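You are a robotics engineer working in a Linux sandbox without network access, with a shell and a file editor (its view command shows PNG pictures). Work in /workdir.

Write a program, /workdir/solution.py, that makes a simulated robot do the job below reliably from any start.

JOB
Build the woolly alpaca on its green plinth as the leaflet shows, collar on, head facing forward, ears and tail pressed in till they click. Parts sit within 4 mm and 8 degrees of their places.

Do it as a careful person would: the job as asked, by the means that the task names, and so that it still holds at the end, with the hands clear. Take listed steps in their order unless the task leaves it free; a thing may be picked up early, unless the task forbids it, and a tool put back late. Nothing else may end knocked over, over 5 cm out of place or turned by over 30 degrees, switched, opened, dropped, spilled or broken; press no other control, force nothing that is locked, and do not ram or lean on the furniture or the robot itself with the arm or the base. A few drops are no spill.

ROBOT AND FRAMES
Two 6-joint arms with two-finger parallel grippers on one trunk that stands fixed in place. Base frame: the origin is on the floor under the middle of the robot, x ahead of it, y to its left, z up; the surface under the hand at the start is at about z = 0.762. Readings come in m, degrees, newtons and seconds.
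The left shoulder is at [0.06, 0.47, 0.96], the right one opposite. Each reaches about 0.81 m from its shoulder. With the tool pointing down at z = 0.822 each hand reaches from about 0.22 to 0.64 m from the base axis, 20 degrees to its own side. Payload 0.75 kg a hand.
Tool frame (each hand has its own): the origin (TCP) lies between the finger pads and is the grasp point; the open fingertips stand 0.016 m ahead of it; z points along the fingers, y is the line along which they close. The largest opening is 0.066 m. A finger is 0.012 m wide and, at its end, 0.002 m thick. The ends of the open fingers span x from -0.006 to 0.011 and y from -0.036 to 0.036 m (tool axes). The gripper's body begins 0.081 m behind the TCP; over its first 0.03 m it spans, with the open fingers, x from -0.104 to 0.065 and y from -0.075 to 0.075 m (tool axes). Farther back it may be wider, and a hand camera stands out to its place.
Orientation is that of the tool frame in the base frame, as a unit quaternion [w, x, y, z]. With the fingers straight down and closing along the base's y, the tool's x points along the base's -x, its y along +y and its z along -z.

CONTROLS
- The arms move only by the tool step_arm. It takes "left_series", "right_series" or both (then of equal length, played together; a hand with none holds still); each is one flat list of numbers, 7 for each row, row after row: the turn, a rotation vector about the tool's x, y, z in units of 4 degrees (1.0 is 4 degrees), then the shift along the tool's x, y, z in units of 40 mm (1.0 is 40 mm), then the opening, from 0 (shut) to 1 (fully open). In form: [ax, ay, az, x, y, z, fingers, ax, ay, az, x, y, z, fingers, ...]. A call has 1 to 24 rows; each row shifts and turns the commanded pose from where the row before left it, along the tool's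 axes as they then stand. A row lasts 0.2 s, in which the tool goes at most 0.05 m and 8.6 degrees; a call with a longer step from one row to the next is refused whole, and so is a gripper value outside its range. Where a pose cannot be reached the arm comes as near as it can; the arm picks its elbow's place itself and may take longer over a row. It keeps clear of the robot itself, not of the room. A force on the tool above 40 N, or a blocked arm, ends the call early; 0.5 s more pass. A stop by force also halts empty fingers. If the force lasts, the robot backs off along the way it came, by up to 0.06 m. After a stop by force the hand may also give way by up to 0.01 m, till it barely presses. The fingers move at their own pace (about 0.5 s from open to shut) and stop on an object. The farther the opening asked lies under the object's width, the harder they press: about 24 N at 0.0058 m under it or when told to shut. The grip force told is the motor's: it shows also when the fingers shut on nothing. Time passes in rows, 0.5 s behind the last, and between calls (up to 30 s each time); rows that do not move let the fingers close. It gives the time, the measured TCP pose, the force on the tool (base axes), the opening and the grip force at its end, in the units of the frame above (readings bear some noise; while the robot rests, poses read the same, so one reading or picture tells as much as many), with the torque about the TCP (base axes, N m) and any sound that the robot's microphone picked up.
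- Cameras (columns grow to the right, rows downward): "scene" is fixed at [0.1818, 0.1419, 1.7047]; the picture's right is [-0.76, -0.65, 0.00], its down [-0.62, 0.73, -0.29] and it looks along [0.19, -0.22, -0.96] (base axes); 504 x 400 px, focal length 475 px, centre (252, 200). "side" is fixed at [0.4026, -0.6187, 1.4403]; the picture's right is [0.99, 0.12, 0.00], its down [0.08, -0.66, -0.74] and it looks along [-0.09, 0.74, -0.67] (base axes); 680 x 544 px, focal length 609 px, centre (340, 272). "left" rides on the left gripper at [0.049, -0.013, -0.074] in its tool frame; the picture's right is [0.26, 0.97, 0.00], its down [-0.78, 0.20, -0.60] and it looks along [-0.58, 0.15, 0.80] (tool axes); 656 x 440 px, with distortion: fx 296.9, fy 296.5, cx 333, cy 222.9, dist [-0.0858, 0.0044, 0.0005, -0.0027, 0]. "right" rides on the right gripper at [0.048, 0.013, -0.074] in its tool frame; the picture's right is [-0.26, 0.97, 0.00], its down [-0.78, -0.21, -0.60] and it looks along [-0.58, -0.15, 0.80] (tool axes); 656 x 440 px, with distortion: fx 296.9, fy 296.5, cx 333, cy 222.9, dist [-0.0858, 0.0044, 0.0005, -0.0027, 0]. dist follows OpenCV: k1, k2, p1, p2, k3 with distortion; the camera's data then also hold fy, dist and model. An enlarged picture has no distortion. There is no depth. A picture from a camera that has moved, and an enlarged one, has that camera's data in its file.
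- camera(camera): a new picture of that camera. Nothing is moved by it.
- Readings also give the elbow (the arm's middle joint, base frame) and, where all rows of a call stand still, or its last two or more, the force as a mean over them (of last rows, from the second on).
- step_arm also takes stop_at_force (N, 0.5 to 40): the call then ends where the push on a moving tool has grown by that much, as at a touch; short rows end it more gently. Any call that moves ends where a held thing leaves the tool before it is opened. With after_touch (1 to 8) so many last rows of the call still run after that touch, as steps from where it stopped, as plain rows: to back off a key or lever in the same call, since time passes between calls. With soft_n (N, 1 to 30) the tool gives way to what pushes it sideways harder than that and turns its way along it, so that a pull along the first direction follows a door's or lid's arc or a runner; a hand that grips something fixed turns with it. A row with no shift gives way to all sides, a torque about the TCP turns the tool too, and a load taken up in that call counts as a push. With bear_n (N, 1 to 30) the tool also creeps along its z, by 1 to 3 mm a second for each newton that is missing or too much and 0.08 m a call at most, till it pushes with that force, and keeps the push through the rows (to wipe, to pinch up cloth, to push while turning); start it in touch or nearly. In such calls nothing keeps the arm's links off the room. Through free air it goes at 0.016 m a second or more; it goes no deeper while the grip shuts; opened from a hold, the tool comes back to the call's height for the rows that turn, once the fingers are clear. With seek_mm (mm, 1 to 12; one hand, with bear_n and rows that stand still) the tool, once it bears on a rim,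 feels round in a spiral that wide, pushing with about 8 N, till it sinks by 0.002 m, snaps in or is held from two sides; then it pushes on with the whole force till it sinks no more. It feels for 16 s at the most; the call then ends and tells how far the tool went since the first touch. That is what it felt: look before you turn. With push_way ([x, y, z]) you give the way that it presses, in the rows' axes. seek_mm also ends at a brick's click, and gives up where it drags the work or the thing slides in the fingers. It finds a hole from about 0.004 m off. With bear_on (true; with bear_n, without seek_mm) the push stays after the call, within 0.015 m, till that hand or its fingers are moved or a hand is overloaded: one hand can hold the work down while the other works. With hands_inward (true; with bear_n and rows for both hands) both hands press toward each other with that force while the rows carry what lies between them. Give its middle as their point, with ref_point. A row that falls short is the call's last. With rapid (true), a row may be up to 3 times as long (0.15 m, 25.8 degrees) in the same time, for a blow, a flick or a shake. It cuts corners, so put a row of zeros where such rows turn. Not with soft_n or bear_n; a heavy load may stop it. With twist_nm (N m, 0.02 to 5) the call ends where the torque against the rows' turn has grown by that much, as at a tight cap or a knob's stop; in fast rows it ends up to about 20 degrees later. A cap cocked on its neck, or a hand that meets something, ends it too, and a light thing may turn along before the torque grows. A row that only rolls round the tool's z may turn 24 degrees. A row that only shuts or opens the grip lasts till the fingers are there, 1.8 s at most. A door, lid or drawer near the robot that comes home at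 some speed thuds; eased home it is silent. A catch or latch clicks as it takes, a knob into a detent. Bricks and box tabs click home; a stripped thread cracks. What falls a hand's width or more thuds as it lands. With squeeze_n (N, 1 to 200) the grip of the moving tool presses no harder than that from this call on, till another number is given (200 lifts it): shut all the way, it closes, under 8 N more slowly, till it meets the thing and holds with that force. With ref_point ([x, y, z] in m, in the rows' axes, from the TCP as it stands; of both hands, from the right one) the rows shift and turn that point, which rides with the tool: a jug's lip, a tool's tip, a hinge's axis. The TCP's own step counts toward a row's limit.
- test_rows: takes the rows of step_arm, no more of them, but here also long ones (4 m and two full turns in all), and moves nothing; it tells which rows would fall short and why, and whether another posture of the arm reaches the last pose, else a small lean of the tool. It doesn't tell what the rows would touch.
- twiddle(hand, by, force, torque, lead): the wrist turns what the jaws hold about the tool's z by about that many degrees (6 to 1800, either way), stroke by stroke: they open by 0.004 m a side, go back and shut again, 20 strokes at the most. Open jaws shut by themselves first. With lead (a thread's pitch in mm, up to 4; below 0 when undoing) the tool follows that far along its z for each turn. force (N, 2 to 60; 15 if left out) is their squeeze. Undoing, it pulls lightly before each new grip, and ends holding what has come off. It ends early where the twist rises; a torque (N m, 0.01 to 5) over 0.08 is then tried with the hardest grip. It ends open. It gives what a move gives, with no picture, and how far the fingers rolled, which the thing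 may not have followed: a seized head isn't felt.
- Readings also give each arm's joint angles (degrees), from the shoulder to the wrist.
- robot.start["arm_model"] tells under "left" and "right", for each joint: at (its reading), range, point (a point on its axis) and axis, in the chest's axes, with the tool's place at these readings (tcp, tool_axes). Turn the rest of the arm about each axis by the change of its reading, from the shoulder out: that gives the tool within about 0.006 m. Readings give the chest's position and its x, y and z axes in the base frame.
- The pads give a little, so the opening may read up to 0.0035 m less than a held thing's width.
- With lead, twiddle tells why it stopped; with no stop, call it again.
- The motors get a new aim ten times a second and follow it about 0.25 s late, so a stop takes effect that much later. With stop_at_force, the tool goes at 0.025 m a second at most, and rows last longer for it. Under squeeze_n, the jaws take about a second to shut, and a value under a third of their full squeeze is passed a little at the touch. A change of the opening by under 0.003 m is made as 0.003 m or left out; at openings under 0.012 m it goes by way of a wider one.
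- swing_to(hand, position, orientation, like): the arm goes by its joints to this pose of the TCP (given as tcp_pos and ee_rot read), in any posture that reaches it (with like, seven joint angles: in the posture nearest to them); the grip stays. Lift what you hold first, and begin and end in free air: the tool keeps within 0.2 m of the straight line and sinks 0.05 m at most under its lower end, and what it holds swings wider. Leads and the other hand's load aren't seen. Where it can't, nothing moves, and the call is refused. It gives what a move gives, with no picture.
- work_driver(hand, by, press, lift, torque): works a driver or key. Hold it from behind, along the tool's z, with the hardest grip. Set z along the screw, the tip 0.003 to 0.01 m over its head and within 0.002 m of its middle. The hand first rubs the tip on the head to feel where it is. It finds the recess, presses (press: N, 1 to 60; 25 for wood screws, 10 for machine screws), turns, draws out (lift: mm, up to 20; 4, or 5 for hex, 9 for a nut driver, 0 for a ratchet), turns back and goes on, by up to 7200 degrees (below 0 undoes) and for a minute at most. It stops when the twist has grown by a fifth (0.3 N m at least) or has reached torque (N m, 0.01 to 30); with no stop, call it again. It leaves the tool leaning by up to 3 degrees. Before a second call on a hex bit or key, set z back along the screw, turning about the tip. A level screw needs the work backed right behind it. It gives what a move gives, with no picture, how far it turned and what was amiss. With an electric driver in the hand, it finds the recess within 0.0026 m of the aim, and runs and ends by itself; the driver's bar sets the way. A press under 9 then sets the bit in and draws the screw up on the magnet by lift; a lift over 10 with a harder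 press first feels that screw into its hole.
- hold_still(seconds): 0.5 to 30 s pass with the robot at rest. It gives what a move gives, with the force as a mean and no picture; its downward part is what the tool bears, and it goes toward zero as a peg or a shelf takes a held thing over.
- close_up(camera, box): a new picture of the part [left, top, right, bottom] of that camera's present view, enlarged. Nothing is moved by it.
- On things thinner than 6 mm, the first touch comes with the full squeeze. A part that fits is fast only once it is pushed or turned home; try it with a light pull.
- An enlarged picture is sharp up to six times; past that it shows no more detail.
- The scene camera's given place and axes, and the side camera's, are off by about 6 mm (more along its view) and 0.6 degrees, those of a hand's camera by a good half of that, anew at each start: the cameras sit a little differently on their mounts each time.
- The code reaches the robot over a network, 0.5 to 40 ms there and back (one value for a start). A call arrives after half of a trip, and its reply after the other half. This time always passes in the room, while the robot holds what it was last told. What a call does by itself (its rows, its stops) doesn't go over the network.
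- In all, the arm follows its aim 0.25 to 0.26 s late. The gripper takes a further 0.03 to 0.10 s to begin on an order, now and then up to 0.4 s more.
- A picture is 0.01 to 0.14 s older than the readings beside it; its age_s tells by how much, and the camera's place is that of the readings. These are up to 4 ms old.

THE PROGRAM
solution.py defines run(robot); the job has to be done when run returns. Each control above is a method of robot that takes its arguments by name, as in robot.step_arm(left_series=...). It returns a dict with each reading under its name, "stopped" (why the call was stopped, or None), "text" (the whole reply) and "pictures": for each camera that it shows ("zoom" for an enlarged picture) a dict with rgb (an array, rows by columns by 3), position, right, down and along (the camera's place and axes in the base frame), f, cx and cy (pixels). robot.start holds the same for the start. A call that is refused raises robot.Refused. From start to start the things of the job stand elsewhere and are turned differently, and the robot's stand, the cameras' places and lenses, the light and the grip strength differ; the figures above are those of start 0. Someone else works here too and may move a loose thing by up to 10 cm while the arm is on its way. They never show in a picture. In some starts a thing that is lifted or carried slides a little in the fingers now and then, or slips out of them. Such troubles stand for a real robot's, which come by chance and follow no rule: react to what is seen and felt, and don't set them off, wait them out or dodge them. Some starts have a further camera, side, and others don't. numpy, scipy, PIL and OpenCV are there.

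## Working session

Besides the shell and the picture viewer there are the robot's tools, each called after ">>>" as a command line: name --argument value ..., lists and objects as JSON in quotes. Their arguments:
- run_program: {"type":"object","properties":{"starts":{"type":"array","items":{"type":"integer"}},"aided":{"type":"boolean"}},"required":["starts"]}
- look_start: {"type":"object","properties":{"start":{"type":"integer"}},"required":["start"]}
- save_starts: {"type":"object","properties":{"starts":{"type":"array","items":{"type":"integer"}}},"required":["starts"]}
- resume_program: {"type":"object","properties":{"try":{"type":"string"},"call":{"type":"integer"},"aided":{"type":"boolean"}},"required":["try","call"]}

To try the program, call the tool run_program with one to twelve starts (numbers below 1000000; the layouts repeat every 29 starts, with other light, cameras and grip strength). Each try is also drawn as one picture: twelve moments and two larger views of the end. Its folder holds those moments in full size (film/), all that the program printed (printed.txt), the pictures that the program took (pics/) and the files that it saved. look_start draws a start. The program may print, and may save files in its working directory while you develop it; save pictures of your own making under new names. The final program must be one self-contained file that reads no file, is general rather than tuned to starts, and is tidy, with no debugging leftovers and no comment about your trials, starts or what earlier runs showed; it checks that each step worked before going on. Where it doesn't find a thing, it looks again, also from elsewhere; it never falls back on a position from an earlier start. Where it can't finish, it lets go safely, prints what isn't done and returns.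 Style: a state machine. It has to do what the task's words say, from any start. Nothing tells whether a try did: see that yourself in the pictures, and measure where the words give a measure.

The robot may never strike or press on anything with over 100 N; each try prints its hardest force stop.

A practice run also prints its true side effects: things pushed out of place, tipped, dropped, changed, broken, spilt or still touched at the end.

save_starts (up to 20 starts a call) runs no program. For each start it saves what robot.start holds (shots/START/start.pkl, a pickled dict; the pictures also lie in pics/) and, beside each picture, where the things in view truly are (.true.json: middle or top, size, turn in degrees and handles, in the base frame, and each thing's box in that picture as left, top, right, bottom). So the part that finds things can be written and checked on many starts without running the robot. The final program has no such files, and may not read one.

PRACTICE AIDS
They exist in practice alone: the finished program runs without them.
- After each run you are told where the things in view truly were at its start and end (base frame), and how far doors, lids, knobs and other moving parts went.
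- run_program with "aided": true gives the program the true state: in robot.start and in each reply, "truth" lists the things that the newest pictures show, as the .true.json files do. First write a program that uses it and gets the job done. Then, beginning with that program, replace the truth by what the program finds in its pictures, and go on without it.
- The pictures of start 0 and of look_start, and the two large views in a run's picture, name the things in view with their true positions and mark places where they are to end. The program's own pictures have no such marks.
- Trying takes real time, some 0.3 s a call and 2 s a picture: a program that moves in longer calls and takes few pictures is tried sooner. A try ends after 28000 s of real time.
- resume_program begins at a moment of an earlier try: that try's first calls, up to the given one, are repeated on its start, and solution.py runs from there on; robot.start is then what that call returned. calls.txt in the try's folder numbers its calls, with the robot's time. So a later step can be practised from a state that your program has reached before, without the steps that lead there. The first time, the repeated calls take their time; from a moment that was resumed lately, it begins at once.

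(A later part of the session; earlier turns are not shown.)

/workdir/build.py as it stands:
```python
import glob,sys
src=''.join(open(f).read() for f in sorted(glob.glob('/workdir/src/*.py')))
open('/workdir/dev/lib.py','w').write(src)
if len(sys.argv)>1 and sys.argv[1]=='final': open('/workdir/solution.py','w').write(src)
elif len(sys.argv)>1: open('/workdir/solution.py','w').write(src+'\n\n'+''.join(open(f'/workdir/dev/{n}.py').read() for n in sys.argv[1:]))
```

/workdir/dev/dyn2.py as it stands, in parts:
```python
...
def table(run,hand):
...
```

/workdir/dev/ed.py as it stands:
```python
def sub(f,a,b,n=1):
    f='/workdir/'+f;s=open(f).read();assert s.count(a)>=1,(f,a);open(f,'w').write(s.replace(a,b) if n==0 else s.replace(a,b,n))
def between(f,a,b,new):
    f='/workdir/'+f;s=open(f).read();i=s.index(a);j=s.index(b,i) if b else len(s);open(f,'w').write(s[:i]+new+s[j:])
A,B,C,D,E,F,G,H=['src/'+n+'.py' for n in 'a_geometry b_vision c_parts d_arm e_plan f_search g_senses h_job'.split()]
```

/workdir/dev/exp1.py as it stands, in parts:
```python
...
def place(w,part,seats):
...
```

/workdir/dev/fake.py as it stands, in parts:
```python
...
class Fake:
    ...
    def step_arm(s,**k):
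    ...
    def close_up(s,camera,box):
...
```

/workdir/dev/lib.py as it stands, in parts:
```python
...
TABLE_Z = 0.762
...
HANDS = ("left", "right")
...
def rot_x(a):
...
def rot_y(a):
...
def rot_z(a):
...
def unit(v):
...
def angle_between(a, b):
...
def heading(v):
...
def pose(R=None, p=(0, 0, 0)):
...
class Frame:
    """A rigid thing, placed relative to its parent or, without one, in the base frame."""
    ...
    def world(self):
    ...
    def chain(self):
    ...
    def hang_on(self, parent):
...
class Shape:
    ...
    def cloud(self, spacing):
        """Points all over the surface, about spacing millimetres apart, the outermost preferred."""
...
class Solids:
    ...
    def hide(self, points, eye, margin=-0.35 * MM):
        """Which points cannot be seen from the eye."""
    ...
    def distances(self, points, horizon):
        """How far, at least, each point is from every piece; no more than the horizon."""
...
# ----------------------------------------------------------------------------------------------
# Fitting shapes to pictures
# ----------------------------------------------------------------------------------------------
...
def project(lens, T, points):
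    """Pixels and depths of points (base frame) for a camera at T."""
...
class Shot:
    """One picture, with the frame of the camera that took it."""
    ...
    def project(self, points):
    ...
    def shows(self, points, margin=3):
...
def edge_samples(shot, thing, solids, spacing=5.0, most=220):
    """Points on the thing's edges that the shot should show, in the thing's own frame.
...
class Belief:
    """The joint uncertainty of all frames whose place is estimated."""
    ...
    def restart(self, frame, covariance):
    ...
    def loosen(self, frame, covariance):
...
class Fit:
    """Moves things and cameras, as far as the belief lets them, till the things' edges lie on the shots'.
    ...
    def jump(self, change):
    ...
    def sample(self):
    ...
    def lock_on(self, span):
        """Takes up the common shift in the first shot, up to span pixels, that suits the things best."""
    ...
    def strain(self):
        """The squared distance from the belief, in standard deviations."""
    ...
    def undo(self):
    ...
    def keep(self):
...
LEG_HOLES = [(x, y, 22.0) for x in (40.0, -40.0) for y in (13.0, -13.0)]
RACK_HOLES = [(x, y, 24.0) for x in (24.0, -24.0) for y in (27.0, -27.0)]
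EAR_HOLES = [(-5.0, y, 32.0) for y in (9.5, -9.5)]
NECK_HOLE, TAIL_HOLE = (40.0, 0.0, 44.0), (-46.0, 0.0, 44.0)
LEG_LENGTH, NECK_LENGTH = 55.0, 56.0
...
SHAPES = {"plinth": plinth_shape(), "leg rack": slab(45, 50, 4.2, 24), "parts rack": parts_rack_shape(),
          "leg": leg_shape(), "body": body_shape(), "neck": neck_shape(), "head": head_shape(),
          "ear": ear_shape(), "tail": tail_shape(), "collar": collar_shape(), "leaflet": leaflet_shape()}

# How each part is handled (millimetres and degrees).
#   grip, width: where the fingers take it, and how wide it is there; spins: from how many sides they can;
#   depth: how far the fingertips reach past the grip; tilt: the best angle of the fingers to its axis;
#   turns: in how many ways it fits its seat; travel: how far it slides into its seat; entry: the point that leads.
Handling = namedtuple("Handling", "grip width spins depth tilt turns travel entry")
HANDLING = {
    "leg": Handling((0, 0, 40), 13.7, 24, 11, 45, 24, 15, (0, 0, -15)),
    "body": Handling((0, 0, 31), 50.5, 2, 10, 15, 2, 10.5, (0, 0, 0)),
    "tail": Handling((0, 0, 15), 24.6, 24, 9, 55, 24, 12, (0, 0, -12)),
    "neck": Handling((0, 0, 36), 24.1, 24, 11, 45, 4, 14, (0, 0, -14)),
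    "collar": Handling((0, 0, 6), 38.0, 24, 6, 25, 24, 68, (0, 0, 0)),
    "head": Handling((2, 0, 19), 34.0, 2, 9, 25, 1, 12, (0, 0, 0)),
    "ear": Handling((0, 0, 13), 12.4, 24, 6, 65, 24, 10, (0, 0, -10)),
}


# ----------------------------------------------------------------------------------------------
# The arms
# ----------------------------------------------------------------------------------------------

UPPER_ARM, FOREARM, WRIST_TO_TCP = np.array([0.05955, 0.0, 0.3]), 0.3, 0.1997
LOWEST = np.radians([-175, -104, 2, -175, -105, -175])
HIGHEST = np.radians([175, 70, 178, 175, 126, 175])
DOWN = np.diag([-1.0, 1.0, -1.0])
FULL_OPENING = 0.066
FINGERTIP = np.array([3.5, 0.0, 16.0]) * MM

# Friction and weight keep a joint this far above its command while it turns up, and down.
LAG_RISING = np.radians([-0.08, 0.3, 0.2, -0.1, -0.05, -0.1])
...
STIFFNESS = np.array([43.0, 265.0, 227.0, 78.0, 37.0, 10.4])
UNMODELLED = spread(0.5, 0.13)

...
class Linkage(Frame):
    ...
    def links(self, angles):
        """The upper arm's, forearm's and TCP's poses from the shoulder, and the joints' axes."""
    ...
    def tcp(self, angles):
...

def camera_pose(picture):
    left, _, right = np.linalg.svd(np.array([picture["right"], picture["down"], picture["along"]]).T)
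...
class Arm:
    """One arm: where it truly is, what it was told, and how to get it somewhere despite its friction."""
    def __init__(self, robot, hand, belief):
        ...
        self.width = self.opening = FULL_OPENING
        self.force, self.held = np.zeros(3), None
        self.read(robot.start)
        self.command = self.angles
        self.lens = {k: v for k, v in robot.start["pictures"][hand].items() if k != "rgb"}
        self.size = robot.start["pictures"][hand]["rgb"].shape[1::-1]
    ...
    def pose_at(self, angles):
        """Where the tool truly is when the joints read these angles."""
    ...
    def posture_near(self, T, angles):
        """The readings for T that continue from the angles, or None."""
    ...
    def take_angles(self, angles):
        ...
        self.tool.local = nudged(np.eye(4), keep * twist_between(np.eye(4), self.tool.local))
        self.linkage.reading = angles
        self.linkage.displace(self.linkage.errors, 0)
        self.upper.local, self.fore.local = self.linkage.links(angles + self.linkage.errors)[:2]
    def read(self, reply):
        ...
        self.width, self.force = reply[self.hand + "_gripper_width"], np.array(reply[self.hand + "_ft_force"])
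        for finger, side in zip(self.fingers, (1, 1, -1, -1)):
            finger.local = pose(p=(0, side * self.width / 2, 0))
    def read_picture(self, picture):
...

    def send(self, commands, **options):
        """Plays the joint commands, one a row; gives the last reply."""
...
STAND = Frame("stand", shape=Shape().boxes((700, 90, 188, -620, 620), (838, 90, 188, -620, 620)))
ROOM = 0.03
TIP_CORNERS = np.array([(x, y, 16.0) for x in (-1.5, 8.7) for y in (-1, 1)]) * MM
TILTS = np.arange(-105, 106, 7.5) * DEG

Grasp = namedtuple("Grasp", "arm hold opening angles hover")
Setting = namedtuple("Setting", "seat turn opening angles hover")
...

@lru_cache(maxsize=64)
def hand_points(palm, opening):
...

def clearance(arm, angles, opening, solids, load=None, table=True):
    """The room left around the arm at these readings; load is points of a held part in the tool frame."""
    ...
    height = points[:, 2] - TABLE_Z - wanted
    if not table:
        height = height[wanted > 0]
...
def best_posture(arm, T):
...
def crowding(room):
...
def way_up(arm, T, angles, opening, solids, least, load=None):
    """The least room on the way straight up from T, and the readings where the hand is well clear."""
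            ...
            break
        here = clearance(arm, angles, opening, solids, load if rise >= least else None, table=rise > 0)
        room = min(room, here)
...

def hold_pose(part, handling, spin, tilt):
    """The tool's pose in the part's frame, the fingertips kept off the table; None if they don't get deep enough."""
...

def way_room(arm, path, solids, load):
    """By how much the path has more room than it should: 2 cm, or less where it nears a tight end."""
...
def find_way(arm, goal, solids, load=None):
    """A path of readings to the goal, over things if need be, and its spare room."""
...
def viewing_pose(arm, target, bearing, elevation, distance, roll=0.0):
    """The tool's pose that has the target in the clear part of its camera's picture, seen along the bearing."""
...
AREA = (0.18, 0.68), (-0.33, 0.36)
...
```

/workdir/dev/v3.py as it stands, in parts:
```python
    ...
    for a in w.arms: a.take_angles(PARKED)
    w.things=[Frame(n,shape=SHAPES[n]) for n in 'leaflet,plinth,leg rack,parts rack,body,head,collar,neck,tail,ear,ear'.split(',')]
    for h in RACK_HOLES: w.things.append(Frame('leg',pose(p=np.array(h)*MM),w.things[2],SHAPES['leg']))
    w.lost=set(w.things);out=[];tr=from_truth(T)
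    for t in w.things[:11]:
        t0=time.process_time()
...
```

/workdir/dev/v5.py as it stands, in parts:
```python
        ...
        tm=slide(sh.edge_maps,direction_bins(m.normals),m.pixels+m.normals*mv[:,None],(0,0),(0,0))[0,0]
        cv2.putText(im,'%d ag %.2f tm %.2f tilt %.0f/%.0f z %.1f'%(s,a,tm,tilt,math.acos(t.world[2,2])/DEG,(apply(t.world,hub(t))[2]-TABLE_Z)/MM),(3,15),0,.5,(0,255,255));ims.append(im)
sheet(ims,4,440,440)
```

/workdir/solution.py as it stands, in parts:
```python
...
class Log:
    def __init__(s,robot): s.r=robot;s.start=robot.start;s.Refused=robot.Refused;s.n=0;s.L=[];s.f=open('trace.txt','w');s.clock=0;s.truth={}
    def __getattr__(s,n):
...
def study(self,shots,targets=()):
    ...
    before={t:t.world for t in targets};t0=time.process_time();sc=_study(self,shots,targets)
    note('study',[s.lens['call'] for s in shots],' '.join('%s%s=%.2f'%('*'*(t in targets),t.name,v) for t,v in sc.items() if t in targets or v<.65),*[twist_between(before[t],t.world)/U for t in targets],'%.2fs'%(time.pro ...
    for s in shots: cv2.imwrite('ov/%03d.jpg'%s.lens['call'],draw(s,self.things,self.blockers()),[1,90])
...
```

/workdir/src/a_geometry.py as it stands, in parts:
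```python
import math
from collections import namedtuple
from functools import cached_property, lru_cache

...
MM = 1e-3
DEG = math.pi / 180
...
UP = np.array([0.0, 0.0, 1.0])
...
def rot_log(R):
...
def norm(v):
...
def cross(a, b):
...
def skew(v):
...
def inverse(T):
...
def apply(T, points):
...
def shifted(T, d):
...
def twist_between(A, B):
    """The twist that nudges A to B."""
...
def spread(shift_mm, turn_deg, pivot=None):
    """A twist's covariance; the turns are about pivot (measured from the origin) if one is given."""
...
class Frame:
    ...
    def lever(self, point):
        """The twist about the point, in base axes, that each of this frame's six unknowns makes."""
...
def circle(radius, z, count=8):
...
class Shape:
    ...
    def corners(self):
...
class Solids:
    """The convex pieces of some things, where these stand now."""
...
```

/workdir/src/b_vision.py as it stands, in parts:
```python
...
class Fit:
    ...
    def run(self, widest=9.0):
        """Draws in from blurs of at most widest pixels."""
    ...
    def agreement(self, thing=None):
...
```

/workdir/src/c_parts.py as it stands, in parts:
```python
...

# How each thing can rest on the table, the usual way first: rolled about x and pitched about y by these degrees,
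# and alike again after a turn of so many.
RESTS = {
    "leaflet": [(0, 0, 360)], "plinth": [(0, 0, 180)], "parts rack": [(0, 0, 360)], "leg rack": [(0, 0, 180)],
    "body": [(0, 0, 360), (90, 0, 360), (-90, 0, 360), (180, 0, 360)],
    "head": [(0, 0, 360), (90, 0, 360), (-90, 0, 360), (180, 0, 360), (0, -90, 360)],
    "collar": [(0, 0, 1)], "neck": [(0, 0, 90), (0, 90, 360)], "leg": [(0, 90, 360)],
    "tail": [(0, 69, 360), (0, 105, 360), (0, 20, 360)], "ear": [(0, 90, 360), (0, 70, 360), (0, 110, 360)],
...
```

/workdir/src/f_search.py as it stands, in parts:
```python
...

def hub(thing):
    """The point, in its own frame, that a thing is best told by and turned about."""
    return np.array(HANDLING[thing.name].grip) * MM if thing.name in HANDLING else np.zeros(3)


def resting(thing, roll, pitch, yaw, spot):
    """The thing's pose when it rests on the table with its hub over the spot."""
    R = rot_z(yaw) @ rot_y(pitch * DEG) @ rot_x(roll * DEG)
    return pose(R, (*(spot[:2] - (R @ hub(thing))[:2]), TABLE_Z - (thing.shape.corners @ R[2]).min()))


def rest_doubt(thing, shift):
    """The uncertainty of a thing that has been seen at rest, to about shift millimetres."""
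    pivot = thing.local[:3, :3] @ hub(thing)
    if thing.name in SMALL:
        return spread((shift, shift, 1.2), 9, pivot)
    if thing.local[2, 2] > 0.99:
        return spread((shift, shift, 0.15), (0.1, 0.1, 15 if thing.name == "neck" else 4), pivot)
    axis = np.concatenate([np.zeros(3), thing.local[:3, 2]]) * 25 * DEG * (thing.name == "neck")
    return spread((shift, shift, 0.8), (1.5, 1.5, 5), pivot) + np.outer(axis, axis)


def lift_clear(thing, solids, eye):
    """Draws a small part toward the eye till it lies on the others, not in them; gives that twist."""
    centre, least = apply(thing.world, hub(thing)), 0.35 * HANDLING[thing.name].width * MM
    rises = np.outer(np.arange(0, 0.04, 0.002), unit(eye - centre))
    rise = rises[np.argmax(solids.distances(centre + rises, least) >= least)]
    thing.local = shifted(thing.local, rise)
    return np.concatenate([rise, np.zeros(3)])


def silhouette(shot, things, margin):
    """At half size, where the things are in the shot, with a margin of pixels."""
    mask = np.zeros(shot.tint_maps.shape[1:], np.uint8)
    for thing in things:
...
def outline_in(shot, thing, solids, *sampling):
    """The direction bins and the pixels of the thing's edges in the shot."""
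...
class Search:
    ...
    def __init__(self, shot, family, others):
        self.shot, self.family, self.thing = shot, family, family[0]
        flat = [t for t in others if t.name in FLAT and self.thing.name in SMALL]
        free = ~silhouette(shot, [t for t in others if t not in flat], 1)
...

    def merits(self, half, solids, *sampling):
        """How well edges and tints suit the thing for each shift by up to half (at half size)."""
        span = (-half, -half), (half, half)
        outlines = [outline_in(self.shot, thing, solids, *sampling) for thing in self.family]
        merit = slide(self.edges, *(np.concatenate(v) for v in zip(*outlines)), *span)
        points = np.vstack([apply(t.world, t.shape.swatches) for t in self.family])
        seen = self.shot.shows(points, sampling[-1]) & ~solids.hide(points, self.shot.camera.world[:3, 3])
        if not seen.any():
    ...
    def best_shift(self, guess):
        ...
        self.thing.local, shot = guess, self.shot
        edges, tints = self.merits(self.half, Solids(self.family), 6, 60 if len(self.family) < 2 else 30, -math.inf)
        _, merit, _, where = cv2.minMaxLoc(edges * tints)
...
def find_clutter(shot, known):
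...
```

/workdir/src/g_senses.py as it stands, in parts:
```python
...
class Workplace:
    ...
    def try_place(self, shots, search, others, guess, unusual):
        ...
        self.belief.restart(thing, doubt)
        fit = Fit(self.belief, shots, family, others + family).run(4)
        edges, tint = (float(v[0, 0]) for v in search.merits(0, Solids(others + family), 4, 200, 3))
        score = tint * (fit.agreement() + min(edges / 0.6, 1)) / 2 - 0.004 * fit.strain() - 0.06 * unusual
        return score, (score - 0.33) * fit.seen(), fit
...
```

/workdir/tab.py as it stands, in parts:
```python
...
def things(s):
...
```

```bash
cd /workdir; python3 - <<'E'
exec(open('/workdir/dev/ed.py').read())
sub(F,"    def merits(self, half, solids, *sampling):","    def merits(self, half, solids, most, margin):")
sub(F,"        outlines = [outline_in(self.shot, thing, solids, *sampling) for thing in self.family]","        outlines = [outline_in(self.shot, thing, solids, 5, most if thing is self.thing else most // 6, margin)\n                    for thing in self.family]")
sub(F,"sampling[-1]","margin")
sub(F,"Solids(self.family), 6, 60 if len(self.family) < 2 else 30, -math.inf)","Solids(self.family), 60, -math.inf)")
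sub(G,"Solids(others + family), 4, 200, 3)","Solids(others + family), 200, 3)")
sub(G,"others + family).run(4)","others + family).run(4 if thing.name in SMALL else 8)")
sub(G,"(fit.agreement() + min(edges / 0.6, 1)) / 2","(0.6 * fit.agreement() + 0.4 * min(edges / 0.6, 1))")
sub('dev/v3.py',"'leaflet,plinth,leg rack,parts rack,body,head,collar,neck,tail,ear,ear'","'plinth,body,leg rack,parts rack,head,leaflet,collar,neck,tail,ear,ear,ear,tail,neck,leg'")
sub('dev/v3.py',"w.things[:11]","w.things[:15]")
E
python3 dev/v3.py 13 2 7 9 22 > /tmp/b & python3 dev/v3.py 13 0 14 17 24; wait; cat /tmp/b
```

```text
0 plinth 0.94 [ 0 -6  0] | body 0.92 [-4 -4  0] | leg ra 0.90  | parts  0.91  | head 0.95 [4 0 0] | leafle 0.96  | clutter [array([0.36, 0.41, 0.79]), array([ 0.74, -0.35,  0.79])] | collar 0.93 [ 4 -1  0] | neck 0.92 [ 4 -1  0] | tail 0.70 [-10   0  -1] | ear 0.70 [4 1 0] | ear 0.72 [1 2 0] | ear 0.49 [-299 -233    0] | tail 0.40 [ 81 338 -15] | neck 0.00 [-278   96    0] | leg 0.43 [182  24  57] 191
14 plinth 0.96 [ 12 -15   0] | body 0.92 [  7 -12   0] | leg ra 0.91  | parts  0.87  | head 0.96 [ 10 -14   0] | leafle 0.99  | clutter [array([0.39, 0.46, 0.79])] | collar 0.91 [  9 -14   0] | neck 0.93 [  9 -14   0] | tail 0.67 [ 21 -22  -1] | ear 0.73 [ 10 -14   0] | ear 0.63 [  8 -12  -4] | ear 0.51 [ -72 -102    0] | tail 0.36 [-329   86  -15] | neck 0.00 [  4 339   0] | leg 0.42 [156 -45  57] 243
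17 plinth 0.95 [10 -5  0] | body 0.91 [ 7 -6  0] | leg ra 0.90  | parts  0.87  | head 0.95 [12 -5  0] | leafle 0.99  | clutter [array([0.37, 0.36, 0.79])] | collar 0.91 [14 -5  1] | neck 0.85 [13 -6  0] | tail 0.52 [17 -3 -1] | ear 0.83 [13 -5  0] | ear 0.77 [15 -6  0] | ear 0.58 [ 97 118   0] | tail 0.33 [204 212  23] | neck 0.00  | leg 0.46 [-78 331  57] 243
24 plinth 0.96 [14 12  0] | body 0.97 [11 10  0] | leg ra 0.87  | parts  0.92  | head 0.95 [15 10  0] | leafle 0.97  | clutter [array([0.38, 0.52, 0.79])] | collar 0.92 [15 10  1] | neck 0.91 [15 10  0] | tail 0.73 [4 2 0] | ear 0.76 [11 11  0] | ear 0.73 [14 10  0] | ear 0.53 [ 138 -111    0] | tail 0.00  | neck 0.00  | leg 0.42  279
2 plinth 0.94 [4 7 0] | body 0.94 [2 6 0] | leg ra 0.92  | parts  0.87  | head 0.94 [6 4 0] | leafle 0.99  | clutter [] | collar 0.93 [5 1 1] | neck 0.89 [5 0 0] | tail 0.75 [-3 11 -1] | ear 0.83 [6 3 0] | ear 0.81 [ 3  1 -4] | ear 0.45 [49 13 -6] | tail 0.39 [132 210 -15] | neck 0.00  | leg 0.48  190
7 plinth 0.97 [ 8 -1  0] | body 0.95 [5 0 0] | leg ra 0.91  | parts  0.89  | head 0.96 [ 7 -3  0] | leafle 0.99  | clutter [] | collar 0.94 [ 8 -5  1] | neck 0.90 [ 8 -5  0] | tail 0.70 [10 -3 -1] | ear 0.83 [ 8 -4  0] | ear 0.75 [ 8 -5 -4] | ear 0.49 [-105    2   -4] | tail 0.34 [-331   94  -14] | neck 0.00  | leg 0.42 [-82 116  57] 243
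9 plinth 0.95 [-21   7   0] | body 0.96 [-21   6   0] | leg ra 0.90  | parts  0.92  | head 0.95 [-12   5   0] | leafle 0.99  | clutter [array([0.35, 0.33, 0.79])] | collar 0.85 [-12   6   0] | neck 0.94 [-12   7   0] | tail 0.63 [-16  -5  -1] | ear 0.93 [-14   9   2] | ear 0.79 [-13   7   0] | ear 0.41 [ 48 243  11] | tail 0.34 [ 289 -124   -1] | neck 0.00  | leg 0.43 [214 -26  57] 263
22 plinth 0.90 [-1 10  0] | body 0.95 [ 0 12  0] | leg ra 0.88  | parts  0.90  | head 0.96 [-7  6  0] | leafle 0.98  | clutter [array([0.4 , 0.5 , 0.79]), array([0.19, 0.52, 0.79])] | collar 0.92 [-8  6  0] | neck 0.94 [-7  5  0] | tail 0.59 [-3  1  0] | ear 0.79 [-7  5  1] | ear 0.70 [-3  6  0] | ear 0.46 [  44 -260   -2] | tail 0.00 [ 148 -240   -1] | neck 0.00 [ 103 -267    0] | leg 0.42 [ -86 -198   57] 289
```

```bash
cd /workdir; cat dev/dyn.py dev/dyn2.py dev/dyn6.py; python3 dev/dyn6.py 2>&1 | tail -20
```

```text
exec(open('/workdir/dev/meas.py').read())
from ana4 import plot
def series(run,hand):
    L=load(run);s=int(run.split('start')[1])%29 if 'start' in run else 0
    side=1 if hand=='right' else -1;K=Linkage(side,Frame('s'));org=np.array([.06,-.47*side,.96])
    def ang(r):
        q=np.radians(np.delete(r[hand+'_joint angles'],2));d=np.array(r[hand+'_tcp_pos'])-K.tcp(q)[:3,3]-org
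        J=K.jacobian(q)[:3];return q+J.T@np.linalg.solve(J@J.T+np.eye(3)*(0.05*MM/(0.05*DEG))**2,d)
    st=pickle.load(open(f'/workdir/shots/{s}/start.pkl','rb'));c=ang(st);T=K.tcp(c);out=[]
    for n,(name,k,r) in enumerate(L):
        if name!='step_arm': continue
        rows=np.reshape(k.get(hand+'_series',[]),(-1,7));cs=[c]
        for row in rows:
            T=T@pose(rot_exp(row[:3]*4*DEG),row[3:6]*.04);c=min(K.solutions(T) or [c],key=lambda q:norm(wrap(q-c)));cs.append(c)
        q=ang(r);W=np.r_[r[hand+'_ft_force'],r[hand+'_moment']]
        out.append(dict(n=n+1,q=q,c=c,cs=np.array(cs),tau=K.jacobian(q).T@W,W=W,rows=rows,k=k,r=r,J=K.jacobian(q),T=T,Tq=K.tcp(q)))
    return out
if __name__=='__main__':
    S=[];N=[]
    for run,hand in (('012_start4','left'),('012_start4','right')):
        D=[d for d in series(run,hand) if len(d['rows'])]
        lag=np.degrees([d['q']-d['c'] for d in D]);tau=np.array([d['tau'] for d in D])
        for j in range(6): S.append([np.clip(lag[:,j],-3,3),np.clip(np.degrees(tau[:,j]/STIFFNESS[j]),-3,3)]);N.append(hand+str(j))
    plot(S,800,260,N,cols=2)
from dyn import *
def grav(K,q):
    # gravity torque regressors: weight at the elbow, at the wrist, at the tcp-ish
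    up,fo,tool,ax=K.links(q);el=fo[:3,3];wr=tool[:3,3]-WRIST_TO_TCP*tool[:3,2];piv=[0*el,0*el,el,wr,wr,wr];G=[]
    for p,last in ((el,1),(wr,3),(wr+.1*tool[:3,2],5)):
        G.append([np.cross(p-piv[j],-UP)@ax[j] if j<=last else 0 for j in range(6)])
    return np.array(G).T
def table(run,hand):
    D=series(run,hand);side=1 if hand=='right' else -1;K=Linkage(side,Frame('s'));R=[]
    for a,d in zip(D,D[1:]):
        if not len(d['rows']): continue
        dq=d['q']-a['q'];dc=d['cs'][-1]-d['cs'][-2]
        sg=np.where((np.abs(dq)>.25*DEG)&(np.sign(dq)==np.sign(dc)),np.sign(dq),0)
        p=d['T'][:3,3];A=np.eye(6);A[:3,3:]=-skew(p);B=np.linalg.solve(d['J'],A)
        R.append(dict(d,sg=sg,B=B,G=grav(K,d['q']),dq=dq,dc=dc))
    return R
if __name__=='__main__':
  S=[];N=[]
  for run in ('012_start4','012_start19'):
    for hand in HANDS:
        R=[r for r in table(run,hand) if abs(r['W'][2])<4.2 and abs(r['q'][4])>12*DEG and r['q'][1]>-30*DEG];X=[];Y=[];JJ=[]
        for r in R:
            for j in range(6):
                if r['sg'][j]:
                    x=np.zeros(6+6+4);x[:6]=r['B'][j];x[6+j]=-r['sg'][j]
                    if j==1: x[12]=r['G'][1]@(1,1,1)
                    if j==2: x[13]=r['G'][2]@(0,1,1)
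                    if j==4: x[14]=r['G'][4,2]
                    if j==3: x[15]=r['G'][3,2]
                    X.append(x);Y.append(r['q'][j]-r['c'][j]);JJ.append(j)
        X=np.array(X);Y=np.array(Y);JJ=np.array(JJ);w=np.ones(len(Y))
        for it in range(10):
            b=np.linalg.lstsq(X*w[:,None],Y*w,rcond=None)[0];e=Y-X@b;w=1/np.sqrt(1+(e/(.2*DEG))**2)
        print(run,hand,'delta',b[:3]/MM,b[3:6]/DEG,'fric',b[6:12]/DEG,'grav',b[12:]/DEG,'rms',np.array([1.48*np.median(np.abs(e[JJ==j]))/DEG for j in range(6)]))
        for j in (0,1,2,4):
            S.append([np.clip(e[JJ==j]/DEG,-1,1),X[JJ==j,6+j]*.1]);N.append(hand+str(j))
  plot(S,400,260,N,cols=4)
from dyn5 import *
from scipy.optimize import minimize
RUNS=[(r,h) for r in sys.argv[1:] or ('012_start4','012_start19') for h in HANDS]
def moved(r):
    cs=r['cs'];d=np.diff(cs,axis=0);sg=np.zeros(6)
    for j in range(6):
        if len(d)<=4 and np.abs(r['dq']).max()<6*DEG:
            if abs(r['dq'][j])>(.12 if j<3 else .15)*DEG and (len(d)==1 or np.sign(r['dq'][j])==np.sign(d[-1,j])): sg[j]=np.sign(r['dq'][j])
        else:
            s=np.sign(d[-1,j]);k=len(d)
            while k and np.sign(d[k-1,j])==s: k-=1
            if abs(cs[-1,j]-cs[k,j])>(.8,2.5,1.5,1,1,1)[j]*DEG: sg[j]=s
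    return sg
O=[]
NR=len(RUNS)
for n,(run,hand) in enumerate(RUNS):
    for r in tab2(run,hand):
        if abs(r['W'][2])>3.6 and np.abs(r['dq']).max()<6*DEG or r['q'][1]<-30*DEG: continue
        sg=moved(r);G=r['G'];X=np.zeros((6,6*NR+13));X[:,6*n:6*n+6]=r['B'];k=6*NR
        X[:,k:k+6]=-np.diag(sg);X[1,k+6]=-sg[1]*(G[1].sum()-1.1);X[2,k+7]=-sg[2]*(G[2].sum()-.55)
        X[1,k+8]=G[1].sum();X[2,k+9]=G[2].sum();X[3,k+10]=G[3,2];X[4,k+11]=G[4,2];X[4,k+12]=-sg[4]*abs(G[4,2])
        m=sg!=0
        if m.any(): O.append((X[m],r['lag'][m],np.linalg.inv(r['J'])[m],m,r))
def fit(p):
    p=np.exp(p);C=np.diag(np.r_[[p[0]*MM]*3,[p[1]*DEG]*3]**2);A=0;b=0;ld=0;Z=[]
    for X,y,Ji,m,r in O:
        S=Ji@C@Ji.T+np.diag((np.r_[p[2],p[3],p[4],p[5],p[5],p[5]][m]*DEG)**2);L=np.linalg.cholesky(S);ld+=np.log(np.diag(L)).sum();Z.append(np.linalg.solve(L,np.c_[X,y]))
    Z=np.vstack(Z);w=np.ones(len(Z))
    for it in range(4):
        x=np.linalg.lstsq(Z[:,:-1]*w[:,None],Z[:,-1]*w,rcond=None)[0];e=Z[:,-1]-Z[:,:-1]@x;w=1/np.sqrt(1+e*e/8)
    return ld+4.5*np.log(1+e*e/8).sum(),x
res=minimize(lambda p:fit(p)[0],np.log([.4,.2,.05,.08,.08,.08]),method='Nelder-Mead',options=dict(maxfev=160,initial_simplex=np.log([.4,.2,.05,.08,.08,.08])+np.vstack([np.zeros(6),.4*np.eye(6)])))
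x=fit(res.x)[1];print(len(O),np.exp(res.x));print(x[:6*NR].reshape(-1,6)/np.repeat([MM,DEG],3));print(x[6*NR:]/DEG)
for X,y,Ji,m,r in O:
    if m.all(): print(r['n'],len(r['rows']),(r['J']@(y-X@x))/np.repeat([MM,DEG],3),np.degrees(r['q']).round())
361 1 [-1.3894  0.1894 -0.6663 -0.3871 -0.0272 -0.037 ] [  54.   39.   85.   38.   67. -117.]
365 1 [-0.6571  0.5871  0.1057 -0.1175 -0.0801 -0.0359] [  54.   41.   85.   39.   65. -118.]
372 1 [-0.6483 -0.2167 -2.1714 -0.1391  0.1888  0.1505] [  54.   38.   85.   38.   67. -117.]
378 1 [-0.3767  2.0203 -2.1661 -0.1472  0.0212  0.2096] [50. 25. 83. -3. 32.  2.]
415 1 [0.4242 1.6219 1.0817 0.1398 0.056  0.1755] [50. 24. 82. -4. 34.  4.]
434 1 [ 1.6778  0.0219  0.4163  0.1323 -0.2152  0.1724] [  42.   30.  104.   13.   63. -152.]
441 1 [ 1.3212  0.4545 -0.3645  0.0689  0.3089  0.3893] [ 46.  34.  58.   9.  67. -32.]
442 1 [ 1.464   0.1914 -0.2348 -0.2429  0.0828  0.0488] [ 47.  34.  60.   8.  65. -32.]
445 1 [ 1.0063 -0.064  -0.1393 -0.0905 -0.0396  0.178 ] [ 46.  33.  61.   9.  63. -33.]
465 1 [-0.6817 -0.5903 -1.0812  0.0987  0.1653 -0.0863] [ 46.  36.  69.  11.  53. -35.]
480 10 [-0.5071 -1.2361 -0.4836  0.0851 -0.1016 -0.1952] [ 48.  22. 111.  29.  34. -77.]
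482 1 [ 0.6843 -1.4929 -0.2216  0.1544 -0.0698  0.004 ] [ 48.  24. 112.  31.  33. -80.]
486 1 [ 0.0891 -0.7953  0.8078 -0.0182  0.0239  0.1788] [ 48.  27. 112.  36.  30. -84.]
494 9 [-0.9086 -0.5642 -0.2772  0.1336  0.0327  0.0877] [ 46.  33.  55.  10.  69. -33.]
498 1 [-0.1147 -0.2132 -0.4397 -0.1091 -0.2288 -0.0697] [ 46.  33.  61.  11.  64. -35.]
527 1 [-0.4248 -0.2461 -2.4613 -0.4111 -0.0721  0.1558] [ 46.  33.  60.  11.  64. -35.]
528 1 [ 0.5045 -0.4714  1.3794  0.127  -0.1245  0.0141] [ 46.  33.  61.  12.  63. -35.]
544 13 [-0.5689 -1.5894  2.1565 -0.0736 -0.1926 -0.1685] [ 36.  56.  38.  -8.  99. -58.]
546 1 [ 1.0301 -1.9934  0.6154  0.025  -0.4256 -0.316 ] [ 36.  61.  32.  -7. 103. -59.]
574 1 [-0.5021 -1.0238  0.2361  0.012   0.2309  0.0292] [ 49.  18. 114. -12. -39.  10.]
```

```bash
cd /workdir; python3 - <<'E'
exec(open('/workdir/dev/ed.py').read())
sub(A,"import math\nfrom collections import namedtuple\n","import itertools\nimport math\nfrom collections import Counter, namedtuple\nfrom enum import Enum, auto\n")
between(D,"# Friction and weight keep","UNMODELLED =",'''STIFFNESS = np.array([60.0, 330.0, 220.0, 80.0, 100.0, 12.0])
''')
sub(D,"def camera_pose(picture):",'''class Drive:
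    """How the joints trail their commands: they sag under the arm's weight, and turn only once the command has
    crossed a slack that friction leaves. What the commands are truly off by is learnt from every free move."""

    def __init__(self, linkage):
        self.linkage, self.trim = linkage, np.zeros(12)
        self.covariance = np.diag(np.radians([0] * 6 + [0.06] * 6 + [0.03, 0.1, 0.06, 0.03, 0.04, 0.03]) ** 2)
        self.command = None

    def lose_track(self, angles):
        self.command = angles - self.lag(angles)[0]
        self.covariance[:6] = self.covariance[:, :6] = 0
        self.covariance[:6, :6] = spread(5, 0.8, -self.linkage.tcp(angles)[:3, 3])

    def lag(self, angles):
        """The joints' sag, and half their slack."""
        _, fore, tool, axes = self.linkage.links(angles)
        elbow, wrist = fore[:3, 3], tool[:3, 3] - WRIST_TO_TCP * tool[:3, 2]
        hand = wrist + 0.1 * tool[:3, 2]
        levers = elbow + wrist + hand, wrist + hand - 2 * elbow, hand - wrist, hand - wrist
        loads = np.array([0, *(cross(UP, lever) @ axis for lever, axis in zip(levers, axes[1:])), 0])
        sag = loads * (0, 0.89, 0.68, 4.6, 2.6, 0)
        slack = 0.117, max(0.315 + 0.45 * loads[1], 0.4), 0.39, 0.106, 0.175, 0.1
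        return np.radians(sag) + self.trim[:6], np.maximum(np.radians(slack) + self.trim[6:], 0.03 * DEG)

    def lead(self, angles, ways):
        """The command under which joints that turn these ways (1, -1, or 0 for still) read these angles."""
        sag, slack = self.lag(angles)
        return angles - sag + ways * slack

    def scatter(self, angles):
        """The covariance of what each move adds to the joints' aim by chance."""
        back = np.linalg.pinv(self.linkage.jacobian(angles), 0.01)
        return back @ spread(0.6, 0.13) @ back.T + np.diag(np.radians([0.05, 0.08, 0.1, 0.05, 0.05, 0.05]) ** 2)

    def best_step(self, angles, lever, wanted):
        """The joints' step that brings lever @ step nearest to what is wanted; joints left still add no scatter."""
        scatter, best = 0.6 * self.scatter(angles), (math.inf, None)
        for free in map(np.array, itertools.product((0, 1), repeat=6)):
            used = lever * free
            step = np.linalg.solve(used.T @ used + 1e-3 * np.eye(6), used.T @ wanted)
            cost = norm(used @ step - wanted) ** 2 + np.trace(used @ scatter @ used.T)
            best = min(best, (cost, step), key=lambda pair: pair[0])
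        return best[1]

    def learn(self, angles, ways, travel):
        """Takes in where a free move, travel radians long, has ended, with the joints last turning these ways."""
        self.covariance[6:12, 6:12] += np.eye(6) * (0.01 * DEG) ** 2 * (1 + min(travel / DEG, 60))
        sag, slack = self.lag(angles)
        behind = self.command + sag - angles
        ways = np.where((ways == 0) & (np.abs(behind) > slack), np.sign(behind), ways)
        offset = np.eye(6)
        offset[:3, 3:] = -skew(self.linkage.tcp(angles)[:3, 3])
        offset = np.linalg.pinv(self.linkage.jacobian(angles), 0.01) @ offset
        turned = ways != 0
        H, surprise = np.hstack([offset, np.eye(6), -np.diag(ways)])[turned], (ways * slack - behind)[turned]
        S = H @ self.covariance @ H.T + self.scatter(angles)[np.ix_(turned, turned)]
        S += np.diag(np.maximum(surprise ** 2 - 5 * np.diag(S), 0))
        gain = self.covariance @ H.T @ np.linalg.inv(S)
        self.covariance -= gain @ S @ gain.T
        self.command, self.trim = self.command + offset @ gain[:6] @ surprise, self.trim + gain[6:] @ surprise


class Halted(Exception):
    """A move was cut short, or there is no way to make it."""


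def camera_pose(picture):''')
sub(D,'''        self.force, self.held = np.zeros(3), None
        self.read(robot.start)
        self.command = self.angles
''','''        self.force, self.held, self.clicks = np.zeros(3), None, 0
        self.read(robot.start)
        self.drive = Drive(self.linkage)
        self.drive.lose_track(self.angles)
''')
sub(D,'''        for finger, side in zip(self.fingers''','''        self.clicks += "click" in str(reply.get("heard"))
        for finger, side in zip(self.fingers''')
between(D,"    def send(self",None,'''    def send(self, commands):
        """Plays the joint commands, each in as few rows as it can take."""
        rows, reached = [], []
        for start, end in zip([self.drive.command] + commands, commands):
            twist = twist_between(self.linkage.tcp(start), self.linkage.tcp(end))
            steps = np.linspace(start, end, 2 + int(max(norm(twist[:3]) / 0.047, norm(twist[3:]) / (8.1 * DEG))))
            poses = [self.linkage.tcp(q) for q in steps]
            rows += [[*(rot_log(A[:3, :3].T @ B[:3, :3]) / (4 * DEG)), *(apply(inverse(A), B[:3, 3]) / 0.04),
                      self.opening / FULL_OPENING] for A, B in zip(poses, poses[1:])]
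            reached += list(steps[1:])
        for k in range(0, len(rows), 24):
            reply = self.robot.step_arm(**{self.hand + "_series": [float(v) for row in rows[k:k + 24] for v in row]})
            self.drive.command = reached[k:k + 24][-1]
            self.read(reply)
            if reply["stopped"]:
                self.drive.lose_track(self.angles)
                raise Halted(reply["stopped"])

    def pace(self, corners, speed):
        """Readings along the corners, speed metres apart at the most, easing off toward the end."""
        dense = np.vstack([np.linspace(a, b, 2 + int(np.abs(b - a).max() / (4 * DEG)))[:-1]
                           for a, b in zip(corners, corners[1:])] + [corners[-1]])
        poses = [self.linkage.tcp(q) for q in dense]
        twists = np.array([twist_between(A, B) for A, B in zip(poses, poses[1:])])
        effort = np.max([np.linalg.norm(twists[:, :3], axis=1) / speed,
                         np.linalg.norm(twists[:, 3:], axis=1) / (7.6 * DEG),
                         np.abs(np.diff(dense, axis=0)).max(1) / (10 * DEG)], axis=0)
        marks = np.concatenate([[0], np.cumsum(effort + 1e-9)])
        steps = [0.0, 0.5] + [1.0] * max(math.ceil(marks[-1] - 1.4), 0) + [0.6, 0.3]
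        when = np.cumsum(steps) * marks[-1] / sum(steps)
        return np.array([np.interp(when, marks, column) for column in dense.T]).T

    def follow(self, path, speed=0.044):
        """Goes through free air along the path of readings."""
        points = self.pace([self.angles] + path, speed)
        steps = np.diff(points, axis=0)
        ways = np.sign(steps) * (np.abs(steps) > 0.01 * DEG)
        self.send([self.drive.lead(points[0], 0.7 * ways[0])] + list(map(self.drive.lead, points[1:], ways)))
        steady = (ways[-1] == ways[-2]) & (np.abs(points[-1] - points[-3]) > 0.4 * DEG)
        self.drive.learn(self.angles, ways[-1] * steady, norm(points[-1] - points[0]))

    def line(self, shift, speed=0.03):
        """Carries the tool straight by the shift, as far as the arm reaches."""
        path, T = [self.angles], self.tool.world
        for share in np.linspace(0, 1, 2 + int(norm(shift) / 0.02))[1:]:
            angles = self.posture_near(shifted(T, share * shift), path[-1])
            if angles is None:
                break
            path.append(angles)
        self.follow(path, speed)

    def grip(self, opening):
        self.opening = min(opening, FULL_OPENING)
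        self.send([self.drive.command])

    def miss(self, goal, point):
        """The twist about the point (tool frame) that would take the tool to the goal."""
        return np.concatenate([apply(goal, point) - apply(self.tool.world, point),
                               twist_between(self.tool.world, goal)[3:]])

    def nudge(self, goal, point, push=None):
        """One short move of the point (tool frame) toward its place. Where it may touch something,
        push tells with how many newtons it is to press down besides."""
        before, miss = self.angles, self.miss(goal, point)
        jacobian = self.linkage.lever(apply(self.tool.world, point))
        weights = 1 / np.array([0.5 * MM, 0.5 * MM, 0.8 * MM, 0.6 * DEG, 0.6 * DEG, 0.8 * DEG])
        step = self.drive.best_step(before, weights[:, None] * jacobian, weights * miss)
        if norm(step) > 3 * DEG:
            target = self.posture_near(goal, before)
            if target is None:
                raise Halted("out of reach")
            step = target - before
        self.send([self.drive.lead(before + step, np.sign(step)) - (push or 0) * jacobian[2] / STIFFNESS])
        if push is None:
            moved = self.angles - before
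            self.drive.learn(self.angles, np.sign(moved) * (np.abs(moved) > 0.1 * DEG), norm(moved))

    def settle(self, goal, point, tolerance, stride=0.012, tries=8, push=None):
        """Brings the point (tool frame) to its place, sinking by at most stride a move; tells if it got there."""
        for _ in range(tries + int(max(-self.miss(goal, point)[2], 0) / stride)):
            miss = self.miss(goal, point)
            if norm(miss[:2]) < tolerance and abs(miss[2]) < 1.5 * tolerance and norm(miss[3:]) < 1.2 * DEG:
                return True
            sink = stride if norm(miss[:2]) < max(4 * tolerance, 3 * MM) else 0
            self.nudge(shifted(goal, max(-miss[2] - sink, 0) * UP), point, push)
        return norm(self.miss(goal, point)[:3]) < 2.5 * tolerance

    def rise(self, height, stride):
        """Draws the fingertips straight up in short moves, out of what they may touch."""
        start, goal = self.tool.world, self.tool.world
        for _ in range(3 + int(height / stride)):
            risen = -self.miss(start, FINGERTIP)[2]
            if risen > height - MM:
                break
            self.nudge(shifted(start, min(risen + stride, height) * UP), FINGERTIP, 0)
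''')
sub(D,"        start, goal = self.tool.world, self.tool.world\n","        start = self.tool.world\n")
E
grep -n "class Planner" -B32 src/e_plan.py | head -5
```

```text
70-            hover = angles
71-            if here > 14 * MM:
72-                break
73-    return (room, hover) if hover is not None else (0.0, None)
74-
```

```bash
cd /workdir; python3 - <<'E'
exec(open('/workdir/dev/ed.py').read())
sub(D,"spread(5, 0.8, -self.linkage.tcp(angles)[:3, 3])","spread(5, 0.8, self.linkage.tcp(angles)[:3, 3])")
between(C,"# How each part is handled",None,'''# How each part is handled (millimetres and degrees).
#   grip, width: where the fingers take it, and how wide it is there; spins: from how many sides they can;
#   depth: how far the fingertips reach past the grip; tilt: the best angle of the fingers to its axis;
#   turns: in how many ways it fits its seat; travel: how far it slides into its seat;
#   mouth: how far above its seat it has to be lined up; entry: the point that leads.
Handling = namedtuple("Handling", "grip width spins depth tilt turns travel mouth entry")
HANDLING = {
    "leg": Handling((0, 0, 40), 13.7, 24, 11, 45, 24, 15, 15, (0, 0, -15)),
    "body": Handling((0, 0, 31), 50.5, 2, 10, 15, 1, 10.5, 10.5, (0, 0, 0)),
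    "tail": Handling((0, 0, 15), 24.6, 24, 9, 55, 24, 12, 12, (0, 0, -12)),
    "neck": Handling((0, 0, 36), 24.1, 24, 11, 45, 4, 14, 14, (0, 0, -14)),
    "collar": Handling((0, 0, 6), 38.0, 24, 6, 25, 24, 68, 60, (0, 0, 0)),
    "head": Handling((2, 0, 19), 34.0, 2, 9, 25, 1, 12, 12, (0, 0, 0)),
    "ear": Handling((0, 0, 13), 12.4, 24, 6, 65, 24, 10, 10, (0, 0, -10)),
}

# Further ways to pinch a part, good enough to move it: the middle, the width and the line of closing.
OTHER_PINCHES = {
    "ear": [((0, 0, 10), 40.0, UP)],
    "tail": [((0, 0, 15), 24.6, rot_z(a * DEG) @ rot_y(b * DEG) @ UP) for a in range(0, 360, 30) for b in (45, 60, 75)],
    "head": [((9.5, 0, 11), 55.0, (1, 0, 0)), ((0, 0, 16), 32.0, UP)],
    "body": [((-5, 0, 22), 48.5, UP)],
}
''')
sub(C,"# How each thing can rest",'''def hub(thing):
    """The point, in its own frame, that a thing is best told by and turned about."""
    return np.array(HANDLING[thing.name].grip) * MM if thing.name in HANDLING else np.zeros(3)


def resting(thing, roll, pitch, yaw, spot):
    """The thing's pose when it rests on the table with its hub over the spot."""
    R = rot_z(yaw) @ rot_y(pitch * DEG) @ rot_x(roll * DEG)
    return pose(R, (*(spot[:2] - (R @ hub(thing))[:2]), TABLE_Z - (thing.shape.corners @ R[2]).min()))


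# How each thing can rest''')
between(F,"def hub(thing)","def rest_doubt","")
between(E,"Grasp = namedtuple","@lru_cache",'''Hold = namedtuple("Hold", "pose grip width")
Grasp = namedtuple("Grasp", "arm hold opening angles hover")
Setting = namedtuple("Setting", "seat turn opening angles hover")
Seat = namedtuple("Seat", "name base local")
TABLE = Frame("table")


''')
between(E,"def hold_pose(","def way_room(",'''def seat_pose(seat, turn=0.0):
    return seat.base.world @ seat.local @ pose(rot_z(turn))


def lowest_tip(T, width):
    """How high above the table the lower of the fingertips is, opened around something that wide."""
    return apply(T, TIP_CORNERS * (1, (width / 2 + 5), 1))[:, 2].min() - TABLE_Z


def make_hold(place, R, grip, width, depth):
    """The hold, with the tool turned by R, of a part that is at the place; None if the table is in its way."""
    grip, downward = np.array(grip) * MM, -(place[:3, :3] @ R)[2, 2]
    spare = lowest_tip(place @ pose(R, grip - R @ FINGERTIP), width) - 1.5 * MM
    depth = min(depth * MM, spare / max(downward, 0.05))
    if depth < 2 * MM or downward < -0.1:
        return None
    return Hold(pose(R, grip - R @ (FINGERTIP - (0.12 * depth, 0, depth))), grip, width)


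def tilt_cost(handling, tilt):
    return ((abs(tilt) / DEG - handling.tilt) / 30) ** 2 + min(max(-tilt / (20 * DEG), 0), 1.5)


def usual_holds(part):
    """The holds in which a part is set into the alpaca: cost, a key for those that are alike there, and hold."""
    handling, upward = HANDLING[part.name], part.world[2, :3]
    spins = [(k * 2 * math.pi / handling.spins, 0.0) for k in range(handling.spins)]
    if handling.spins > 4 and abs(upward[2]) < 0.8:
        spins = [(heading(upward) + side + lean * DEG, (lean / 12) ** 2)
                 for side in (0, math.pi) for lean in (0, 10, -10, 20, -20, 30, -30)]
    for (spin, lean_cost), tilt in itertools.product(spins, TILTS):
        hold = make_hold(part.world, rot_z(spin) @ rot_y(-tilt) @ DOWN, handling.grip, handling.width, handling.depth)
        if hold:
            yield tilt_cost(handling, tilt) + lean_cost, (tilt, spin * (handling.turns <= 4)), hold


def moving_holds(part):
    """The holds in which a part can be moved about on the table, likewise."""
    R = part.world[:3, :3]
    found = [(0.3 * cost + max(1 + (R @ hold.pose[:3, 2])[2], 0), hold) for cost, _, hold in usual_holds(part)]
    for (grip, width, line), side in itertools.product(OTHER_PINCHES.get(part.name, ()), (1, -1)):
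        closing = side * np.array(line, float)
        down = unit((R[2] @ closing) * closing - R[2])
        if abs(R[2] @ closing) < 0.3:
            for tilt in np.arange(-50, 51, 10) * DEG:
                turned = np.c_[cross(closing, down), closing, down] @ rot_y(tilt)
                found.append((2.5 + tilt ** 2, make_hold(part.world, turned, grip, width, HANDLING[part.name].depth)))
    return [(cost, key, hold) for key, (cost, hold) in enumerate(found) if hold]


class Planner:
    """Weighs the ways to take one part and set it into a seat, among things that stand still."""

    def __init__(self, part, things, arms):
        self.part, self.handling, self.arms = part, HANDLING[part.name], arms
        others = [t for t in things if t is not part] + [STAND]
        self.around, self.all, self.grasps = Solids(others), Solids(others + [part]), {}

    def try_grasp(self, arm, hold, angles):
        best, T = (math.inf, None), self.part.world @ hold.pose
        for gap in (11, 7, 4.5, 2.5):
            opening, floor = min((hold.width + 2 * gap) * MM, FULL_OPENING), crowding(gap * MM) + 0.02 * (11 - gap)
            if floor >= best[0]:
                break
            room, hover = way_up(arm, T, angles, opening, self.all, 0.03)
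            if max(crowding(room), floor) < best[0]:
                best = max(crowding(room), floor), Grasp(arm, hold, opening, angles, hover)
        return best

    def try_setting(self, arm, hold, seat, turn, angles):
        best, T = (math.inf, None), seat_pose(seat, turn) @ hold.pose
        load = apply(inverse(hold.pose), self.part.shape.cloud(6))
        least = 0.02 if seat.base is TABLE else (self.handling.travel + 8) * MM
        for gap in (5, 2.5):
            opening = min((hold.width + 2 * gap) * MM, FULL_OPENING)
            room, hover = way_up(arm, T, angles, opening, self.around, least, load)
            cost = crowding(room) + 0.15 * (5 - gap)
            if cost < best[0]:
                best = cost, Setting(seat, turn, opening, angles, hover)
            if room > 5 * MM:
                break
        return best

    def turns(self, arm, hold, seats):
        """The reachable ways to have the part in a seat, with their postures' costs."""
        found = []
        for seat, turn in itertools.product(seats, np.arange(self.handling.turns) * 2 * math.pi / self.handling.turns):
            T = seat_pose(seat, turn) @ hold.pose
            cost, angles = best_posture(arm, T)
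            if cost < 8 and lowest_tip(T, hold.width) > 0:
                found.append((cost, seat, turn, angles))
        return sorted(found, key=lambda option: option[0])

    def setting(self, arm, hold, seats, limit=math.inf):
        """The cost and the best setting of the part held so."""
        best = limit, None
        for cost, seat, turn, angles in self.turns(arm, hold, seats):
            if cost >= best[0]:
                break
            extra, setting = self.try_setting(arm, hold, seat, turn, angles)
            if cost + extra < best[0]:
                best = cost + extra, setting
        return best

    def reachable(self, holds):
        """The holds that an arm reaches, cheapest first."""
        found = []
        for (wish, key, hold), arm in itertools.product(holds, self.arms):
            cost, angles = best_posture(arm, self.part.world @ hold.pose)
            if cost < 8:
                found.append((0.6 * cost + wish, arm, key, hold, angles))
        return sorted(found, key=lambda option: option[0])

    def plan(self, holds, seats, limit):
        """The cost, grasp and setting of the best way; the last two are None if none is under the limit."""
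        best, least = (limit, None, None), {}
        for cost, arm, key, hold, angles in holds:
            if cost + least.get((arm, key), 0) >= best[0]:
                continue
            if (arm, id(hold)) not in self.grasps:
                self.grasps[arm, id(hold)] = self.try_grasp(arm, hold, angles)
            extra, grasp = self.grasps[arm, id(hold)]
            if cost + extra + least.get((arm, key), 0) < best[0]:
                least[arm, key], setting = self.setting(arm, hold, seats, best[0] - cost - extra)
                if setting:
                    best = cost + extra + least[arm, key], grasp, setting
        return best

    def direct(self, seats, limit=12.0):
        self.grasps = {}
        return self.plan(self.reachable(usual_holds(self.part)), seats, limit)

    def suitable(self, seats):
        """The holds that suit a seat wherever the part lies now: cost, arm and hold."""
        found, handling = [], self.handling
        for arm, tilt in itertools.product(self.arms, TILTS[::2]):
            for spin in (0, math.pi):
                hold = make_hold(pose(p=2 * UP), rot_z(spin) @ rot_y(-tilt) @ DOWN, *handling[:2], handling.depth)
                if hold and (spin == 0 or handling.turns == 1):
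                    cost = tilt_cost(handling, tilt)
                    cost += self.setting(arm, hold, seats, 8 - cost)[0]
                if hold and cost < 7.99:
                    found.append((cost, arm, hold))
        return found

    def detour(self, seats, spots):
        """The best way to set the part down at one of the spots, so that it can go on to a seat from there."""
        suitable, stops = self.suitable(seats), []
        for (spot_cost, spot), yaw in itertools.product(spots, np.arange(0, 360, 15) * DEG):
            place = resting(self.part, *RESTS[self.part.name][0][:2], yaw, spot)
            onward = [cost + 0.6 * best_posture(arm, place @ hold.pose)[0] for cost, arm, hold in suitable
                      if (place @ hold.pose)[2, 2] < -0.65]
            stops.append((spot_cost + min(onward, default=math.inf if seats else 0), Seat("table", TABLE, place)))
        self.grasps = {}
        holds, best = self.reachable(moving_holds(self.part)), (16.0, None, None)
        for onward, seat in sorted(stops, key=lambda pair: pair[0])[:60]:
            if 1.5 * onward < best[0] - 0.7:
                cost, grasp, setting = self.plan(holds, [seat], best[0] - 0.7 - 1.5 * onward)
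                best = (cost + 1.5 * onward, grasp, setting) if grasp else best
        return best


''')
sub(E,'''        here = clearance(arm, angles, opening, solids, load if rise >= least else None, table=rise > 0)''','''        here = clearance(arm, angles, opening, solids, load if rise >= least else None, tips=rise > 0)''')
sub(E,"load=None, table=True):","load=None, tips=True):")
sub(E,"    if not table:","    if not tips:")
between(F,"def rest_doubt","def silhouette",'''def rest_doubt(thing, shift):
    """The uncertainty of a thing that has been seen at rest, to about shift millimetres."""
    pivot = thing.local[:3, :3] @ hub(thing)
    if thing.name in SMALL:
        return spread((shift, shift, 1.2), 9, pivot)
    if thing.local[2, 2] > 0.99:
        return spread((shift, shift, 0.15), (0.1, 0.1, 15 if thing.name == "neck" else 4), pivot)
    roll = np.concatenate([np.zeros(3), thing.local[:3, 2]]) * 25 * DEG * (thing.name == "neck")
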